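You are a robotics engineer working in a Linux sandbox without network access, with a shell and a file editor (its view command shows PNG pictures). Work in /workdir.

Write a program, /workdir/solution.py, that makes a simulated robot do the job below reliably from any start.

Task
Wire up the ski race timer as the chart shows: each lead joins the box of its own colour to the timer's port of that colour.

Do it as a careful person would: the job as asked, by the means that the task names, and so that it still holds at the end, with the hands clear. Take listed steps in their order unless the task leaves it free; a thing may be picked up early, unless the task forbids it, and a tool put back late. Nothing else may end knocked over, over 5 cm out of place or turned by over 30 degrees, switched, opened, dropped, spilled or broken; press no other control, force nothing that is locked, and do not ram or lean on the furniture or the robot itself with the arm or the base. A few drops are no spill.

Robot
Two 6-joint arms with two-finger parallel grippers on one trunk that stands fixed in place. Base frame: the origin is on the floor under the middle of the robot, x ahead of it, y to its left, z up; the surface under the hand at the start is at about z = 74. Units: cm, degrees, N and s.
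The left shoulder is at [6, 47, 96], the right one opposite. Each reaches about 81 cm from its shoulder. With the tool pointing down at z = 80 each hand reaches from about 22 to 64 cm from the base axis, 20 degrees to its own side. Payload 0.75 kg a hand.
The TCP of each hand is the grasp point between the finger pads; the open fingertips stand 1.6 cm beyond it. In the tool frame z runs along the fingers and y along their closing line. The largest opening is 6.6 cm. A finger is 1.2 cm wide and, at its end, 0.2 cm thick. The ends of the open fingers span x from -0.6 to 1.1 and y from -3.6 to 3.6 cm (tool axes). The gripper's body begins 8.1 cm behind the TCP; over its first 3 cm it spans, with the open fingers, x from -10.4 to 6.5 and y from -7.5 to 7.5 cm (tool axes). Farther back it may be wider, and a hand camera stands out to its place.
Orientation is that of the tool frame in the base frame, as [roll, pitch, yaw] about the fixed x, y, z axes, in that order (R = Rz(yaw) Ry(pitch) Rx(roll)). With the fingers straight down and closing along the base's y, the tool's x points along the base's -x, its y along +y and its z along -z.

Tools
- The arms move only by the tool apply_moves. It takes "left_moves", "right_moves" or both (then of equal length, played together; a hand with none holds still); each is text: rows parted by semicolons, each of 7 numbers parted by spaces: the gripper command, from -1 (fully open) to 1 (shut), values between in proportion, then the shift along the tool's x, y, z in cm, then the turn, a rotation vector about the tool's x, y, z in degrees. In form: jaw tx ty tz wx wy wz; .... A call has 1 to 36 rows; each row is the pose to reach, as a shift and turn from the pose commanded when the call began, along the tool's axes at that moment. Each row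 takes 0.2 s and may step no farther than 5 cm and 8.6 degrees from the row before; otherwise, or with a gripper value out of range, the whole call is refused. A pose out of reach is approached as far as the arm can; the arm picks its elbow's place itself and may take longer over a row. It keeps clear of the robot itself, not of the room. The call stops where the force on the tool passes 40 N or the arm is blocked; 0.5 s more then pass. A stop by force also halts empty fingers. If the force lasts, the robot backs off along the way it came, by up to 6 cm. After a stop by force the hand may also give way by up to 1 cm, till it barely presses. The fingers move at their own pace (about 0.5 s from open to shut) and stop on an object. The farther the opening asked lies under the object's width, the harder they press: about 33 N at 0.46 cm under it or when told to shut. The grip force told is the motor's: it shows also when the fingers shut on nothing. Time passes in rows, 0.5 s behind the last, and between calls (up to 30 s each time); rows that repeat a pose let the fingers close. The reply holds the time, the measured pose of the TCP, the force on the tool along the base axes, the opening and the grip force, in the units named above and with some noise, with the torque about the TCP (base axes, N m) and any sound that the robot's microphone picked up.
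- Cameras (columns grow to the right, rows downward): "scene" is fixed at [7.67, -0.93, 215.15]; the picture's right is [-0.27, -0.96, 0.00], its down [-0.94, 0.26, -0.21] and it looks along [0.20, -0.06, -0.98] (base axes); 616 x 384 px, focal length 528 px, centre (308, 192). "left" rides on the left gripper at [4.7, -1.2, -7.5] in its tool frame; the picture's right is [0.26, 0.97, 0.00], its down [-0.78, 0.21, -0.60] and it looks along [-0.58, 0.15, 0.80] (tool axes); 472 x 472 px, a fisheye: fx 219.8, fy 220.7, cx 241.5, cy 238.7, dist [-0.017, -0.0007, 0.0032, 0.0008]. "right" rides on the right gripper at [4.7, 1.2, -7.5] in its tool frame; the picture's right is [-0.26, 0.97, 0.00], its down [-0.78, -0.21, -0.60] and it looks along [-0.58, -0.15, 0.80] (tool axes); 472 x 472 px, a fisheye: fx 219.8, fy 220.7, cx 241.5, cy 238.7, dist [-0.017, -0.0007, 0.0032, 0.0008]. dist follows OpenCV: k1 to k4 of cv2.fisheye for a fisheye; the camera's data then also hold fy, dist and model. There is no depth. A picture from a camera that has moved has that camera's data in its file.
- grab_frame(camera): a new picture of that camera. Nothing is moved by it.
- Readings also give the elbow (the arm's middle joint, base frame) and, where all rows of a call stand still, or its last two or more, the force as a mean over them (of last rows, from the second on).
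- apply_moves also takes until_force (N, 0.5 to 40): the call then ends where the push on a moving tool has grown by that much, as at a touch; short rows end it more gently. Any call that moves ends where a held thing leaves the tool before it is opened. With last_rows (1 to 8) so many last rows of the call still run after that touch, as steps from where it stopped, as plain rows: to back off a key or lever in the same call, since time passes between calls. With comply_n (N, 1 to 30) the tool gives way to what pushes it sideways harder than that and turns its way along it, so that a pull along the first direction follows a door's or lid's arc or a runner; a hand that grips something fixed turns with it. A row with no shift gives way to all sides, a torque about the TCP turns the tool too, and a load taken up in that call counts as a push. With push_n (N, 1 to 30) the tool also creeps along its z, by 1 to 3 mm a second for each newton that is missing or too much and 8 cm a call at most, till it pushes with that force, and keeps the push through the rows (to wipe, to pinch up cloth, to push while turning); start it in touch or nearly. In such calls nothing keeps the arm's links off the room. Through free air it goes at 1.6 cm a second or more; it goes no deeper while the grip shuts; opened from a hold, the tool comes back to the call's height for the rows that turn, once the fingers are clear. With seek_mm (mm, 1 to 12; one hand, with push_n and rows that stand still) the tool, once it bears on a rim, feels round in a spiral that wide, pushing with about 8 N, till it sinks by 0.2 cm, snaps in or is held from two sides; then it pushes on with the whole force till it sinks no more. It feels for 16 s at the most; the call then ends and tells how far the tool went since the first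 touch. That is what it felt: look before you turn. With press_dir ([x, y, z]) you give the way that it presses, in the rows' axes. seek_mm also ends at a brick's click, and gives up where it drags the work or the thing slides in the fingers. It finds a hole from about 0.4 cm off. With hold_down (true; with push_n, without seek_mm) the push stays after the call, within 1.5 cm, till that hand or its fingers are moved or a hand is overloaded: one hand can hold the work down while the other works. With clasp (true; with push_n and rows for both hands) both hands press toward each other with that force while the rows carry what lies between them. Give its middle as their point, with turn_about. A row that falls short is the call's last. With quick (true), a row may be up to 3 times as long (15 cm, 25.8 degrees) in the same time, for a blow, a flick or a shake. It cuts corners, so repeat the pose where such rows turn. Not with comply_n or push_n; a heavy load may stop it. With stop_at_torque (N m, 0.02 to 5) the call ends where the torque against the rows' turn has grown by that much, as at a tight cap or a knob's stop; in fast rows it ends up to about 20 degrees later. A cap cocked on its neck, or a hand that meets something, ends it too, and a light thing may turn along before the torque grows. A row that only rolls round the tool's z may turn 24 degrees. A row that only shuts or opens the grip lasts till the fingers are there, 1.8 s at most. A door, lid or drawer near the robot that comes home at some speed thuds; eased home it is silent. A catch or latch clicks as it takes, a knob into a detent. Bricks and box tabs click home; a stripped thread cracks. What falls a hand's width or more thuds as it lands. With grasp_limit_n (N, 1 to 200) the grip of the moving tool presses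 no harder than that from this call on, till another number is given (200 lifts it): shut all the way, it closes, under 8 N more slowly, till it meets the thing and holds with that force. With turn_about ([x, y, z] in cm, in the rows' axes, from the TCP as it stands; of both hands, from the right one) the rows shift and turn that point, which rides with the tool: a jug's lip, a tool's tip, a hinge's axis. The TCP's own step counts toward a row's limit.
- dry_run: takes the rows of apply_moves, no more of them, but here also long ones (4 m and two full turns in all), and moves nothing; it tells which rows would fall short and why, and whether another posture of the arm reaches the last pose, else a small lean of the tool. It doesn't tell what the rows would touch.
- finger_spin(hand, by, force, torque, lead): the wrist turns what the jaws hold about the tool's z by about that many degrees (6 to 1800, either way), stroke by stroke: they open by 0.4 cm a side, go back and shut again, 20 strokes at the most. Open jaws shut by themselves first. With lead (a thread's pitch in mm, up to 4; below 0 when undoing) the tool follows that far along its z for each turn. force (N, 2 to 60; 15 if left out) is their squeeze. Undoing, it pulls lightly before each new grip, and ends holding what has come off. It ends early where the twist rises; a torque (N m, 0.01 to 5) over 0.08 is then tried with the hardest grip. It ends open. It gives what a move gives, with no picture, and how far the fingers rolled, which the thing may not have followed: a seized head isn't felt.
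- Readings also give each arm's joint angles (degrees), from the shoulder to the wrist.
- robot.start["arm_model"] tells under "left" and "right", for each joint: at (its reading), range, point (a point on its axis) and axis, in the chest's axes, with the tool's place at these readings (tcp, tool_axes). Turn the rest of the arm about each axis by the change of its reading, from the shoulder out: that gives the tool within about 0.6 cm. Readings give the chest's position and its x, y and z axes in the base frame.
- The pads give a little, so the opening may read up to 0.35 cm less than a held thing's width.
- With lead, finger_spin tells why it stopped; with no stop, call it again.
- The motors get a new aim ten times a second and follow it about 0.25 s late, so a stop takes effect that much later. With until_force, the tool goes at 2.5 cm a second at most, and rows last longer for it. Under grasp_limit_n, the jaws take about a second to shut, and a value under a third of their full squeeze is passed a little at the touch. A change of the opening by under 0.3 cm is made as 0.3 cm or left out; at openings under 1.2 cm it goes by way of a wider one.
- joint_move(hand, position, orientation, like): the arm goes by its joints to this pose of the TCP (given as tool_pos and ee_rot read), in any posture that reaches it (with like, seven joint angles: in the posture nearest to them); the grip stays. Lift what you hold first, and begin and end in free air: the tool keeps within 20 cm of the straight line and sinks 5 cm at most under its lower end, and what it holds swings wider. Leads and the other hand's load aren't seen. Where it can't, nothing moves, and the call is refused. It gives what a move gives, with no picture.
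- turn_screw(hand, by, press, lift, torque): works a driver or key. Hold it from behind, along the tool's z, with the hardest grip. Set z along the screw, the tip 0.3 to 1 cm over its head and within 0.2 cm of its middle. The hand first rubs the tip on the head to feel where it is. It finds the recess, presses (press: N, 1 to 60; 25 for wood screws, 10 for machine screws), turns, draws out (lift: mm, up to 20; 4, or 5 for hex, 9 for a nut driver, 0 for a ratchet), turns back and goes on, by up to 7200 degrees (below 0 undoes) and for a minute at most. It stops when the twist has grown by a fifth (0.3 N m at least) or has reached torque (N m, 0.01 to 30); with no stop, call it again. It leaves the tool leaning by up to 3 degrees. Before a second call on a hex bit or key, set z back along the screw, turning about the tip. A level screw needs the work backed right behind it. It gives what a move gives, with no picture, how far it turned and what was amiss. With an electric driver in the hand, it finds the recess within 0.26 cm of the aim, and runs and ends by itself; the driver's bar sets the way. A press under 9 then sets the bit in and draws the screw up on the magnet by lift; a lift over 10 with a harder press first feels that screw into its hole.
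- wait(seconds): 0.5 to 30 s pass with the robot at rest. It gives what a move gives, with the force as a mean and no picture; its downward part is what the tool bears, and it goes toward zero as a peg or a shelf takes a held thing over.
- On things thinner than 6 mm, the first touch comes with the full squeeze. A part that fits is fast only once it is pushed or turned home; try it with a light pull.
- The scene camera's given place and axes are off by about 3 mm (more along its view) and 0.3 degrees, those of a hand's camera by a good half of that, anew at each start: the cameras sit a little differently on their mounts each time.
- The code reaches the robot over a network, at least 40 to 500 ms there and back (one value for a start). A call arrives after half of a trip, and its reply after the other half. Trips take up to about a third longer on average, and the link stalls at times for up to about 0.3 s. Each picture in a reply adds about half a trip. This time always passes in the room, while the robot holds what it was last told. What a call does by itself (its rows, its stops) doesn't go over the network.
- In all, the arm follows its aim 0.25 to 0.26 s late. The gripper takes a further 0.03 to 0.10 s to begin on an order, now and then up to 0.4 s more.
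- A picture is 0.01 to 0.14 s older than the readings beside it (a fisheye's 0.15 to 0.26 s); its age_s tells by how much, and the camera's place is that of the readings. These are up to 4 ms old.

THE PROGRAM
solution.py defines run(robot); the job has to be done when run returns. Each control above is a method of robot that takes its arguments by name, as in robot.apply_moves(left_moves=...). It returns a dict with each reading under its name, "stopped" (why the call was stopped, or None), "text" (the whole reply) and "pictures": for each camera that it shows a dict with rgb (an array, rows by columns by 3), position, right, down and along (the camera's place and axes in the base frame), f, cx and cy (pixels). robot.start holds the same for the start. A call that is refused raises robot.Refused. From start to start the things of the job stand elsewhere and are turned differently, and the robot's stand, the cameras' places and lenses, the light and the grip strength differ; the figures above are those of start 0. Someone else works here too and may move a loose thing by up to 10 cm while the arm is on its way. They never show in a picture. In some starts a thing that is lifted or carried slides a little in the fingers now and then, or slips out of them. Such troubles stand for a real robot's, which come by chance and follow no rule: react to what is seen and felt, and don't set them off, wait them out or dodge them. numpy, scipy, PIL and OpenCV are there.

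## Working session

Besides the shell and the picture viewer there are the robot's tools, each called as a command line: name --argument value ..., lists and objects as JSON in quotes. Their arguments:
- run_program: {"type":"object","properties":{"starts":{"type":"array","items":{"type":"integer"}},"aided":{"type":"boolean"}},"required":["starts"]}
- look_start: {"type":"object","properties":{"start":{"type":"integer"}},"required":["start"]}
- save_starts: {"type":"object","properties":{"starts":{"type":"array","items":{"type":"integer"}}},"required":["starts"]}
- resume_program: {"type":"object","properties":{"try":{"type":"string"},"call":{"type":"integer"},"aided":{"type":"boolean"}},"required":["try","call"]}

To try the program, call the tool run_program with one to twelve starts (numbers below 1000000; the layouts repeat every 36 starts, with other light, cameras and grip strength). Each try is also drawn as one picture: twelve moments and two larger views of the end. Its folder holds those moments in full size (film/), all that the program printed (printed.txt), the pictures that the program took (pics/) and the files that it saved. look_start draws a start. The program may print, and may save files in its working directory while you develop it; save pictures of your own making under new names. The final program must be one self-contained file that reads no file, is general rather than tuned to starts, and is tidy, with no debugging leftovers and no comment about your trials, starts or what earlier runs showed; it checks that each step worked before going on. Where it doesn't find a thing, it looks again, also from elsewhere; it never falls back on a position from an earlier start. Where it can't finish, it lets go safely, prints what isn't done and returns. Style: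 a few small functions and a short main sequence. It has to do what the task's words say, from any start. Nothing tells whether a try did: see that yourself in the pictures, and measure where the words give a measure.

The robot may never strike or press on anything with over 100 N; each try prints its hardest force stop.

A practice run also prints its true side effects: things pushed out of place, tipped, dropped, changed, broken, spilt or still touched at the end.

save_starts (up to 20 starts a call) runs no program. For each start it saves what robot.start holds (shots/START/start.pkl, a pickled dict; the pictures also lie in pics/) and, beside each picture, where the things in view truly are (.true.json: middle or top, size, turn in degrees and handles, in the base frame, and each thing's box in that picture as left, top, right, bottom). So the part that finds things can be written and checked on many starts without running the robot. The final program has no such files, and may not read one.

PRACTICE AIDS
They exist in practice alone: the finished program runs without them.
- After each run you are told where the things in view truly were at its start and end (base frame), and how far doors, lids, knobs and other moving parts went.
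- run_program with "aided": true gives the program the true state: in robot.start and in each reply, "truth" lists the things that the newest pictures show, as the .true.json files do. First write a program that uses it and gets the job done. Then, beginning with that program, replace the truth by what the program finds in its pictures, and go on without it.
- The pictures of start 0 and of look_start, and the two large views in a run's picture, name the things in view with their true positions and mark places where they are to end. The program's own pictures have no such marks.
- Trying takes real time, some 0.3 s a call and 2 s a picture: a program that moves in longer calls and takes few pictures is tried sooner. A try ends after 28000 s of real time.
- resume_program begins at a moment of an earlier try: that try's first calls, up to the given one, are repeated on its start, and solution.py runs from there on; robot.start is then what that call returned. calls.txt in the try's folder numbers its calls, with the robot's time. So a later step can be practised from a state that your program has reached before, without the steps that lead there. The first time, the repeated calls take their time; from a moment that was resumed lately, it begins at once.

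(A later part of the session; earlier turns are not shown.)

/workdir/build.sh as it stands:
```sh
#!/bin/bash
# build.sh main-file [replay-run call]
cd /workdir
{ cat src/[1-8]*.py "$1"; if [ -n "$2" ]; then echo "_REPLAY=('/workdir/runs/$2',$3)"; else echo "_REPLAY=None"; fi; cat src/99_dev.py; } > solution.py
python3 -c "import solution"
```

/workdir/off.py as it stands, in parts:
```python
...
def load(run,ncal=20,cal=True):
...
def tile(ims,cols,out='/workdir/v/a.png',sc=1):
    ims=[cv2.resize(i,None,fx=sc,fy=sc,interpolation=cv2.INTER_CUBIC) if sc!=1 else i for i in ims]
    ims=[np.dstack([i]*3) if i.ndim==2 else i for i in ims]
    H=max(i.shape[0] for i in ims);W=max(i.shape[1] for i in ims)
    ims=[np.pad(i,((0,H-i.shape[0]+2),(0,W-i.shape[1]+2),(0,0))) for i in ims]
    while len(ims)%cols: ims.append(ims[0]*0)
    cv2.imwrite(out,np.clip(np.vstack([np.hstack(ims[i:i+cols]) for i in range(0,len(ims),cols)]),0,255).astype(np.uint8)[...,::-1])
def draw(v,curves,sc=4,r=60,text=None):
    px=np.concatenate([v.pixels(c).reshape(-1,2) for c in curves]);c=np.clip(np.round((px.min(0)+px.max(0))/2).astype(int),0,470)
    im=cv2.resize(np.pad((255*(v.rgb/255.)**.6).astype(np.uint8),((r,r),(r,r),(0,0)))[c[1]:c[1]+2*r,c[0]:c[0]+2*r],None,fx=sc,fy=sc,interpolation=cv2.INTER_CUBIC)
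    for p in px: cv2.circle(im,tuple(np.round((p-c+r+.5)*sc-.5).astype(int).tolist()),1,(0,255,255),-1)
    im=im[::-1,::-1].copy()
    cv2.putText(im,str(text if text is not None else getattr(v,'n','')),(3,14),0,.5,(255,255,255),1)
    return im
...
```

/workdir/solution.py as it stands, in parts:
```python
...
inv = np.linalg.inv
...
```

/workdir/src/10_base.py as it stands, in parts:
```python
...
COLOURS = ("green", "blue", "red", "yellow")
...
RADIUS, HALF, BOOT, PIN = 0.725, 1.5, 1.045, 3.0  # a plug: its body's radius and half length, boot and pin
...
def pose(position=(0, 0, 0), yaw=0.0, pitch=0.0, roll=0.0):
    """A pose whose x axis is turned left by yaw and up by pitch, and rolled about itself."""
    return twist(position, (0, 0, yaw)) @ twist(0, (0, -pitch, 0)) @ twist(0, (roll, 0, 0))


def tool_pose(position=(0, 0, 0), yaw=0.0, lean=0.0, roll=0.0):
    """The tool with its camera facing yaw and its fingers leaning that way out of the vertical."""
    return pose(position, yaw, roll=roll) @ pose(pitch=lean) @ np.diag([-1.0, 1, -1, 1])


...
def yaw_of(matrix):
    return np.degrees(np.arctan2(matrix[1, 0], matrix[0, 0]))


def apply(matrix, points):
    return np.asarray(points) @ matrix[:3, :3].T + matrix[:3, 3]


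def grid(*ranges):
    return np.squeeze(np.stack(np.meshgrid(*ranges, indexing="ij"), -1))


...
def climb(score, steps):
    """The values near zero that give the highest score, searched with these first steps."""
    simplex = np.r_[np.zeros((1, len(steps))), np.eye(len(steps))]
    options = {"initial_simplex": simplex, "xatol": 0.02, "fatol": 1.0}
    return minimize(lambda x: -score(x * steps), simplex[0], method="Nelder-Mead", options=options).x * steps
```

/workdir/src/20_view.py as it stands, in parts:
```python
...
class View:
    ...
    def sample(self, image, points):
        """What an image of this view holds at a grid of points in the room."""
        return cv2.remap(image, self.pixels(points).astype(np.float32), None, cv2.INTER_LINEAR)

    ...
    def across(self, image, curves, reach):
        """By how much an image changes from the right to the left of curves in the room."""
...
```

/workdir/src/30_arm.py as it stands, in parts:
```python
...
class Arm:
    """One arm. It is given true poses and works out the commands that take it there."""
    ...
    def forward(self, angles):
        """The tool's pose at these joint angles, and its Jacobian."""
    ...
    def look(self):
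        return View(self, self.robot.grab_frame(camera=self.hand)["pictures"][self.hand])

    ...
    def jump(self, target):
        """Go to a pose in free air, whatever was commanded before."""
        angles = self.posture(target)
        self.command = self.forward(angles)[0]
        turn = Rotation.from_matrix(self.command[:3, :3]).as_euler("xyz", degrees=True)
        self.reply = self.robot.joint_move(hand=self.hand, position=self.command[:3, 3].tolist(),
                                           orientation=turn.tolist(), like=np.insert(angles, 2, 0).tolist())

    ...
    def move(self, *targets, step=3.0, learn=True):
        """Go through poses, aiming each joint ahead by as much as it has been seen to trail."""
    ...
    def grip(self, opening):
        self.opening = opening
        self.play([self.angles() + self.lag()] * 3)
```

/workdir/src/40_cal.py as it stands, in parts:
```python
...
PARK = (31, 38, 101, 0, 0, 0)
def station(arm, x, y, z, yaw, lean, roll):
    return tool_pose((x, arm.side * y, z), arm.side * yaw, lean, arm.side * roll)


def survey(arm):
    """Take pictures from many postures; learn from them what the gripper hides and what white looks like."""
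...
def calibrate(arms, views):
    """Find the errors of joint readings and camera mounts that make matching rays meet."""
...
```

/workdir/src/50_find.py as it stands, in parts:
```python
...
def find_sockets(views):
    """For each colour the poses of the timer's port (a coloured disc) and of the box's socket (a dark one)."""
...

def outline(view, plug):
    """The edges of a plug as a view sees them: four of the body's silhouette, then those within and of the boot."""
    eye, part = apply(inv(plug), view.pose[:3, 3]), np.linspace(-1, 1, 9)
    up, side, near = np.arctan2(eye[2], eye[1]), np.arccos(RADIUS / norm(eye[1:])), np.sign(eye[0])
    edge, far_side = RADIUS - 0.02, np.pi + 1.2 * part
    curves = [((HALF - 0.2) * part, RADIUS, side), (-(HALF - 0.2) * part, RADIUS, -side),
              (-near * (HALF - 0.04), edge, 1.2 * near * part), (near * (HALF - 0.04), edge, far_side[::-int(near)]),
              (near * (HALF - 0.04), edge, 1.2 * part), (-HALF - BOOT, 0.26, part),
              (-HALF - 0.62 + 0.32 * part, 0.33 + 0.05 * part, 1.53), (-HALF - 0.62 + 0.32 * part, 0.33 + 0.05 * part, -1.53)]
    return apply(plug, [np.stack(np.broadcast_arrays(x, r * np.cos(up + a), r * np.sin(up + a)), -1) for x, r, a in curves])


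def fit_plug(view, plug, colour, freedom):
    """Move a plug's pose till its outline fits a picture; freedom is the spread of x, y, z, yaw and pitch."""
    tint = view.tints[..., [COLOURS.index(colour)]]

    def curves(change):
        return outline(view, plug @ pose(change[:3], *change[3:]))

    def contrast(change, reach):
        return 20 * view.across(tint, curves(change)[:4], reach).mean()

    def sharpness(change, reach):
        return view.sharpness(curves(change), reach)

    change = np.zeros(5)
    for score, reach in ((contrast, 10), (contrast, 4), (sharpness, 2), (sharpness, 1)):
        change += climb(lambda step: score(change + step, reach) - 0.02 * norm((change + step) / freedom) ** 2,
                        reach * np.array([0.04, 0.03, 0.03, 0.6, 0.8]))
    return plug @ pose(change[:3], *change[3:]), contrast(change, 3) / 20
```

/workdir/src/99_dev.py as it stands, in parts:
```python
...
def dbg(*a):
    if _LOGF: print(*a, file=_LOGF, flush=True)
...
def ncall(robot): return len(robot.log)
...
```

View /workdir/v/a.png

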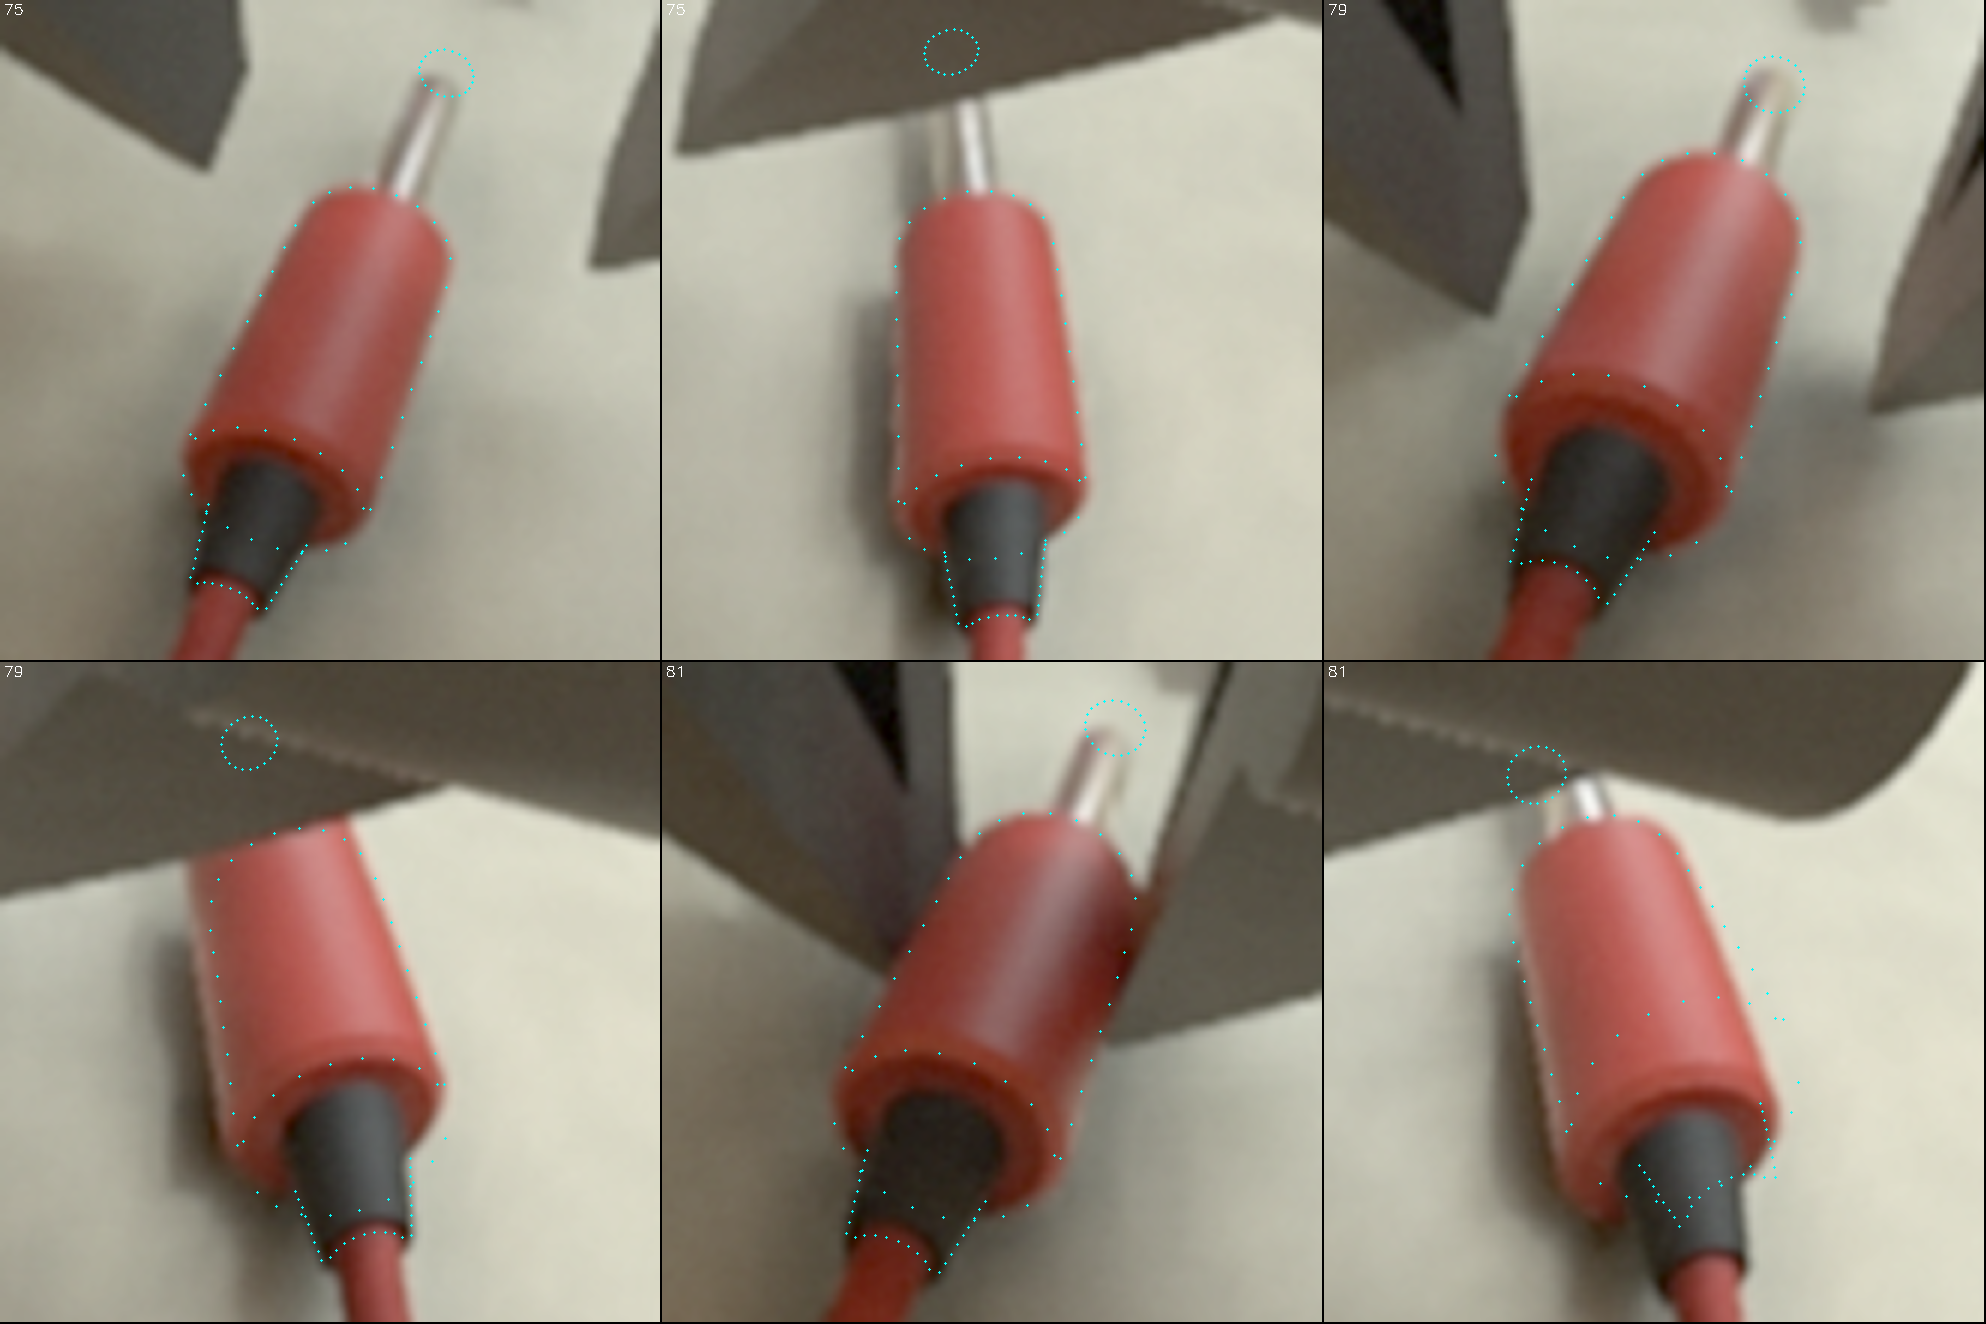

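```bash
cd /workdir && python3 - <<'E'
s=open('src/50_find.py').read()
i=s.index('def outline(')
s=s[:i]+'''def outline(view, plug):
    """The edges of a plug's coloured parts as a view from behind sees them, each with the colour on its left."""
    eye, part = apply(inv(plug), view.pose[:3, 3]), np.linspace(-1, 1, 9)
    up, side = np.arctan2(eye[2], eye[1]), np.arccos(RADIUS / max(norm(eye[1:]), RADIUS))
    end, edge = HALF - DIM[0], RADIUS - DIM[1]
    curves = [(1.3 * part, RADIUS + DIM[2], side), (-1.3 * part, RADIUS + DIM[2], -side), (end, edge, 1.2 * part),
              (-end, edge, 2.0 - 0.3 * part), (-end, edge, -2.0 - 0.3 * part),
              (-HALF, DIM[3], -1.5 * part), (-HALF - BOOT - DIM[5], DIM[4], 0.9 * part)]
    return apply(plug, [np.stack(np.broadcast_arrays(x, r * np.cos(up + a), r * np.sin(up + a)), -1) for x, r, a in curves])


DIM = [0.04, 0.02, 0, 0.43, 0.26, 0]


def fit_plug(view, plug, colour, freedom):
    """Move a plug's pose till its outline fits a picture; freedom is the spread of x, y, z, yaw and pitch."""
    image = (view.soft / view.arm.white @ HUES[COLOURS.index(colour)])[..., None]

    def score(change, reach):
        edges = view.across(image, outline(view, plug @ pose(change[:3], *change[3:])), reach)
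        return np.sqrt(np.maximum(edges + 0.01, 0)).mean() - 0.002 * norm(change / freedom) ** 2

    tries = np.random.default_rng(0).normal(size=(500, 5)) * freedom * np.linspace(0, 1, 500)[:, None]
    change = max(tries, key=lambda change: score(change, 5))
    for reach in (4, 2, 1):
        change = change + climb(lambda step: score(change + step, reach), reach * np.array([0.04, 0.03, 0.03, 0.6, 0.8]))
    return plug @ pose(change[:3], *change[3:]), score(change, 2)


HUES = np.array([(-0.7, 1, -0.3), (-0.7, -0.3, 1), (1, -0.6, -0.4), (0.6, 0.4, -1)])
'''
open('src/50_find.py','w').write(s)
E
cat > u2.py <<'E'
from off import *
arms,views,lg=load('016')
ims=[];a=np.linspace(0,6.28,24)
v=views[21];g=pose((41.2,2.75,75.12),-88);image = (v.soft / v.arm.white @ HUES[2])[..., None];print(v.across(image,outline(v,g),3)[...,0])
for k in (20,21,22,23,24):
  for g in (pose((41.25,2.75,75.12),-88),):
    v=views[k]
    p,c=fit_plug(v,g,'red',np.array((.5,.5,.5,10,10)));print(k,p[:3,3],yaw_of(p).round(1),np.degrees(p[2,0]).round(1),apply(p,[4.5,0,0]),round(c,2))
    if k in(21,23,24): ims.append(draw(v,[outline(v,p),apply(p,np.c_[4.5+0*a,.25*np.cos(a),.25*np.sin(a)])],sc=6,r=55))
for k in (24,25,26,27,28):
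    v=views[k];tool=v.arm.forward(v.angles+v.arm.error[:6])[0]@inv(tool_pose(lean=30))
    for g in (pose((-.45,0,-1.07)),pose((0,0,-.8),0,8)):
        t=time.time();p,c=fit_plug(v,tool@g,'red',np.array((.6,.15,.3,1.5,8)));H=inv(tool)@p;print(k,H[:3,3],yaw_of(H).round(1),np.degrees(H[2,0]).round(1),apply(H,[4.5,0,0]),round(c,2),time.time()-t)
    if k in (25,26,27): ims.append(draw(v,[outline(v,p),apply(p,np.c_[4.5+0*a,.25*np.cos(a),.25*np.sin(a)])],sc=6,r=55))
tile(ims,3)
E
python3 u2.py
```

```text
[[ 0.22  0.31  0.36  0.36  0.38  0.39  0.4   0.42  0.45]
 [ 0.39  0.37  0.36  0.34  0.32  0.29  0.28  0.29  0.3 ]
 [-0.43 -0.49 -0.52 -0.48 -0.46 -0.39 -0.48 -0.5  -0.47]
 [ 0.09  0.12  0.15  0.17  0.18  0.19  0.19  0.2   0.2 ]
 [ 0.22  0.21  0.2   0.2   0.19  0.19  0.18  0.18  0.18]
 [-0.2  -0.23 -0.27 -0.32 -0.33 -0.31 -0.29 -0.23 -0.17]
 [-0.13 -0.2  -0.25 -0.3  -0.32 -0.32 -0.31 -0.3  -0.29]]
20 [41.15  2.21 75.46] -85.2 -11.3 [41.52 -2.19 74.58] 0.41
21 [41.13  2.15 75.33] -86.9 -9.5 [41.37 -2.28 74.59] 0.36
22 [41.15  2.02 75.25] -86.9 -6.8 [41.39 -2.44 74.72] 0.34
23 [41.2   2.06 75.25] -86.0 -6.2 [41.51 -2.4  74.77] 0.35
24 [41.2   2.2  75.45] -88.2 -6.0 [41.35 -2.27 74.98] 0.3
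24 [ 0.01  0.01 -0.81] 0.2 -7.0 [ 4.48  0.03 -1.36] 0.3 0.23604822158813477
24 [ 0.03 -0.01 -0.76] -0.3 -5.6 [ 4.51 -0.03 -1.2 ] 0.3 0.2836484909057617
25 [-0.05  0.04 -0.8 ] 0.3 -7.1 [ 4.42  0.06 -1.36] 0.32 0.2669804096221924
25 [-0.07  0.04 -0.78] 0.3 -7.1 [ 4.4   0.06 -1.34] 0.31 0.23872017860412598
26 [-0.18 -0.22 -0.77] 0.7 -7.6 [ 4.28 -0.17 -1.37] 0.29 0.2312455177307129
26 [-0.13 -0.22 -0.79] 0.7 -7.0 [ 4.34 -0.16 -1.34] 0.29 0.2951221466064453
27 [-0.21 -0.21 -0.79] 1.2 -8.6 [ 4.24 -0.12 -1.47] 0.28 0.34619760513305664
27 [ 0.16 -0.23 -0.39] 0.3 6.2 [ 4.63 -0.21  0.1 ] 0.27 0.3357577323913574
28 [-0.28 -0.2  -0.85] 1.0 -8.1 [ 4.18 -0.12 -1.49] 0.28 0.27881836891174316
28 [ 0.02 -0.24 -0.33] 0.4 8.2 [ 4.47 -0.21  0.32] 0.26 0.2917146682739258
```

```bash
cd /workdir && sed -i 's/(end, edge, 1.2 \* part),/(end, edge, -1.2 * part),/; s/(-HALF, DIM\[3\], -1.5 \* part), (-HALF - BOOT - DIM\[5\], DIM\[4\], 0.9 \* part)/(-HALF, DIM[3], 1.5 * part), (-HALF - BOOT - DIM[5], DIM[4], -0.9 * part)/' src/50_find.py && python3 u2.py
```

```text
[[0.22 0.31 0.36 0.36 0.38 0.39 0.4  0.42 0.45]
 [0.39 0.37 0.36 0.34 0.32 0.29 0.28 0.29 0.3 ]
 [0.47 0.5  0.48 0.39 0.46 0.48 0.52 0.49 0.43]
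 [0.09 0.12 0.15 0.17 0.18 0.19 0.19 0.2  0.2 ]
 [0.22 0.21 0.2  0.2  0.19 0.19 0.18 0.18 0.18]
 [0.17 0.23 0.29 0.31 0.33 0.32 0.27 0.23 0.2 ]
 [0.29 0.3  0.31 0.32 0.32 0.3  0.25 0.2  0.13]]
20 [41.19  2.62 75.03] -87.8 1.7 [41.37 -1.87 75.17] 0.55
21 [41.17  2.66 75.08] -87.9 1.4 [41.33 -1.83 75.19] 0.51
22 [41.17  2.66 75.09] -87.8 1.3 [41.35 -1.84 75.2 ] 0.47
23 [41.19  2.7  75.09] -87.7 1.4 [41.37 -1.8  75.2 ] 0.5
24 [41.3   2.73 75.15] -87.5 0.9 [41.49 -1.76 75.22] 0.43
24 [-0.56  0.09 -1.02] 0.5 0.7 [ 3.94  0.13 -0.97] 0.43 0.22000527381896973
24 [-0.56  0.09 -1.02] 0.4 0.8 [ 3.94  0.12 -0.96] 0.42 0.25467920303344727
25 [-0.54  0.15 -1.06] 0.0 1.0 [ 3.96  0.15 -0.98] 0.45 0.20285725593566895
25 [-0.52  0.15 -1.07] 0.0 1.2 [ 3.98  0.15 -0.97] 0.45 0.2540605068206787
26 [-0.57 -0.11 -1.08] 0.2 1.2 [ 3.93 -0.1  -0.98] 0.44 0.22530770301818848
26 [-0.57 -0.11 -1.08] 0.1 1.4 [ 3.93 -0.1  -0.97] 0.43 0.24618291854858398
27 [-0.6  -0.12 -1.06] 0.0 0.4 [ 3.9  -0.11 -1.03] 0.41 0.22015905380249023
27 [-0.6  -0.11 -1.05] 0.0 0.7 [ 3.9  -0.11 -0.99] 0.41 0.2232837677001953
28 [-0.55 -0.1  -1.19] 0.9 3.6 [ 3.94 -0.03 -0.91] 0.4 0.23541975021362305
28 [-0.54 -0.1  -1.19] 0.9 3.8 [ 3.95 -0.03 -0.89] 0.4 0.26209354400634766
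```

View /workdir/v/a.png

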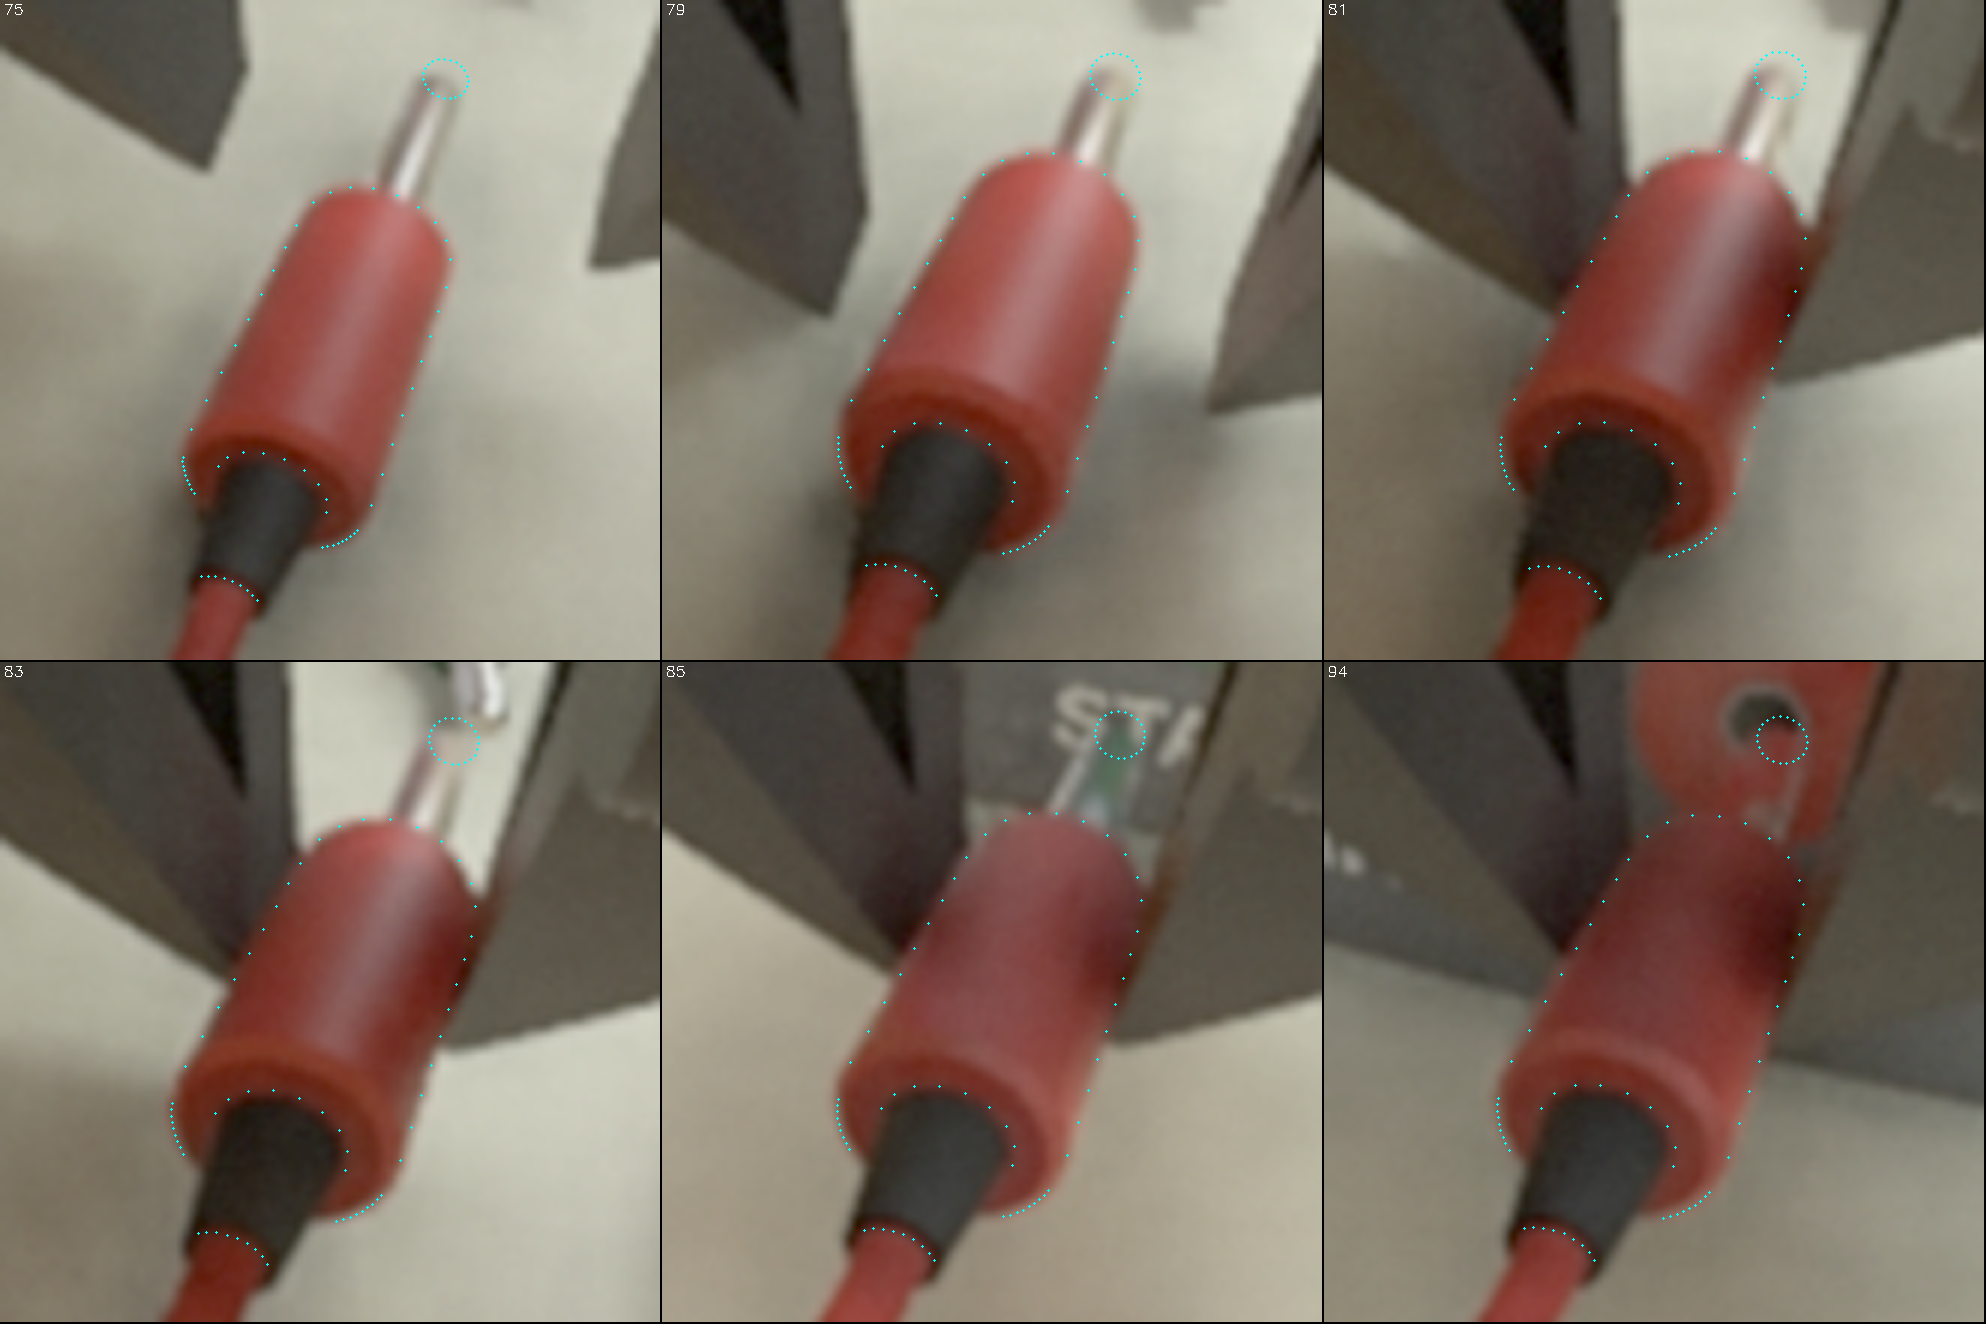

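```bash
cd /workdir && cat > exp10.py <<'E'
def run(robot):
    arms=[Arm(robot,'left'),Arm(robot,'right')]
    for a in arms: a.jump(station(a,*PARK))
    views=[]
    for a in arms: views+=survey(a)
    dbg('cal',calibrate(arms,views),arms[0].error,arms[1].error, 'call',ncall(robot),[a.trail for a in arms])
    L,R=arms
    R.grip(2.5)
    L.jump(tool_pose((36,24,100),-90,40))
    for yaw in (0,90,45):
        R.jump(tool_pose((36,-4,92),yaw,0)); L.look()
    R.jump(tool_pose((36,-4,92),0,0))
    for k in range(3):
        R.move(tool_pose((36,-4,90-k),0,0)); dbg(R.pose()[:3,3],R.trail)
E
./build.sh exp10.py
```

```text
(no output)
```

run_program --starts '[12]'

```text
start 12: the program ran to its end; ended at 79 s after 56 calls; force stops 0; side effects: none; picture: runs/018_start12/film.png
truly, at the start (base frame, cm): green lead middle [47.6, -31.4, 74.3]; green jack plug middle [43.3, -15.6, 74.7], turned 18.0 degrees; green jack plug middle [47.9, -14.1, 74.7], turned 18.0 degrees; red lead middle [48.3, 27.8, 74.3]; red jack plug middle [46.1, 11.7, 74.7], turned 168.0 degrees; red jack plug middle [50.9, 10.7, 74.7], turned -12.0 degrees; yellow lead middle [37.7, -19.2, 74.3]; yellow jack plug middle [43.2, -3.1, 74.7], turned 153.0 degrees; yellow jack plug middle [47.5, -5.3, 74.7], turned 153.0 degrees; blue lead middle [33.6, 23.2, 74.3]; blue jack plug middle [29.2, 6.7, 74.7], turned -7.0 degrees; blue jack plug middle [34.0, 6.1, 74.7], turned -7.0 degrees
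truly, at the end (base frame, cm): green lead middle [47.6, -31.4, 74.3]; green jack plug middle [43.3, -15.6, 74.7], turned 18.0 degrees; green jack plug middle [47.9, -14.1, 74.7], turned 18.0 degrees; red lead middle [48.3, 27.8, 74.3]; red jack plug middle [46.1, 11.7, 74.7], turned 168.0 degrees; red jack plug middle [50.9, 10.7, 74.7], turned -12.0 degrees; yellow lead middle [37.7, -19.2, 74.3]; yellow jack plug middle [43.2, -3.1, 74.7], turned 153.0 degrees; yellow jack plug middle [47.5, -5.3, 74.7], turned 153.0 degrees; blue lead middle [33.6, 23.2, 74.3]; blue jack plug middle [29.2, 6.7, 74.7], turned -7.0 degrees; blue jack plug middle [34.0, 6.1, 74.7], turned -7.0 degrees
```

```bash
cd /workdir && cat runs/018_start12/dbg.txt; cat > u3.py <<'E'
from off import *
arms,views,lg=load('018')
S=find_sockets(views[:20])
for k,s in S.items(): print(k,s[:3,3],yaw_of(s))
ims=[];R=arms[1]
for v,ax in zip(views[20:22],(0,1)):
    R.reply=v.reply;T=R.pose()
    g=grid(np.arange(-24,3,.04),np.arange(-13,13,.04))
    P=np.zeros(g.shape[:2]+(3,));P[...,2]=g[...,0];P[...,ax]=g[...,1]
    im=(255*(v.sample(v.rgb,apply(T,P))/255.)**.5).astype(np.uint8)
    for z in range(-24,3,2): cv2.line(im,(0,int((z+24)*25)),(650,int((z+24)*25)),(0,255,255),1) if z%4==0 else 0;cv2.putText(im,str(z),(2,int((z+24)*25)),0,.4,(255,0,0))
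    for x in range(-12,13,2): cv2.line(im,(int((x+13)*25),0),(int((x+13)*25),675),(0,255,255),1) if x%4==0 else 0;cv2.putText(im,str(x),(int((x+13)*25),670),0,.4,(255,0,0))
    ims.append(im);print(apply(inv(T),v.pose[:3,3]))
ims.append(cv2.resize((255*(views[22].rgb/255.)**.5).astype(np.uint8)[::-1,::-1][20:290,100:360],None,fx=2.5,fy=2.5,interpolation=cv2.INTER_CUBIC))
tile(ims,3)
E
python3 u3.py
```

```text
cal 0.6353517364203027 [ 1.31  0.49 -0.57 -1.82 -0.37  2.18  0.09 -0.2  -0.12 -0.33 -0.05 -0.08] [ 0.53  0.01  0.29 -3.06  1.68  0.35 -0.03  0.13 -0.03  0.14  0.03  0.01] call 44 [array([[ 0.11, -1.6 , -0.47,  0.08, -0.47,  0.06],
       [-0.13, -0.1 ,  0.2 , -0.12,  0.1 , -0.13]]), array([[ 0.09, -1.46, -0.86, -0.12, -0.18,  0.27],
       [ 0.16,  0.06,  0.12,  0.09,  0.31,  0.23]])]
[36.04 -4.07 89.68] [[ 0.09 -1.46 -0.86 -0.12 -0.2   0.27]
 [ 0.16 -0.2   0.14  0.09  0.31  0.14]]
[35.95 -4.04 88.78] [[ 0.09 -1.46 -0.86 -0.12 -0.31  0.27]
 [ 0.16 -0.39  0.17  0.09  0.31  0.14]]
[35.96 -3.9  87.82] [[ 0.09 -1.46 -0.86 -0.12 -0.17  0.27]
 [ 0.16 -0.54  0.2   0.09  0.31  0.14]]
real time 56 calls 56
0.6353517364203027
('green', 'port') [53.76  7.28 78.57] -0.7224199379005845
('green', 'box') [54.1  35.54 78.55] -0.7224199379005845
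('blue', 'port') [53.55 -8.32 78.62] -0.7224199379005845
('blue', 'box') [ 53.15 -37.55  78.69] -0.7224199379005845
('red', 'port') [53.66  2.09 78.59] -0.7224199379005845
('red', 'box') [ 53.48 -21.57  78.61] -0.7224199379005845
('yellow', 'port') [53.59 -3.09 78.61] -0.7224199379005845
('yellow', 'box') [53.97 21.03 78.51] -0.7224199379005845
[  1.23  37.11 -11.53]
[-37.01   1.72 -11.57]
```

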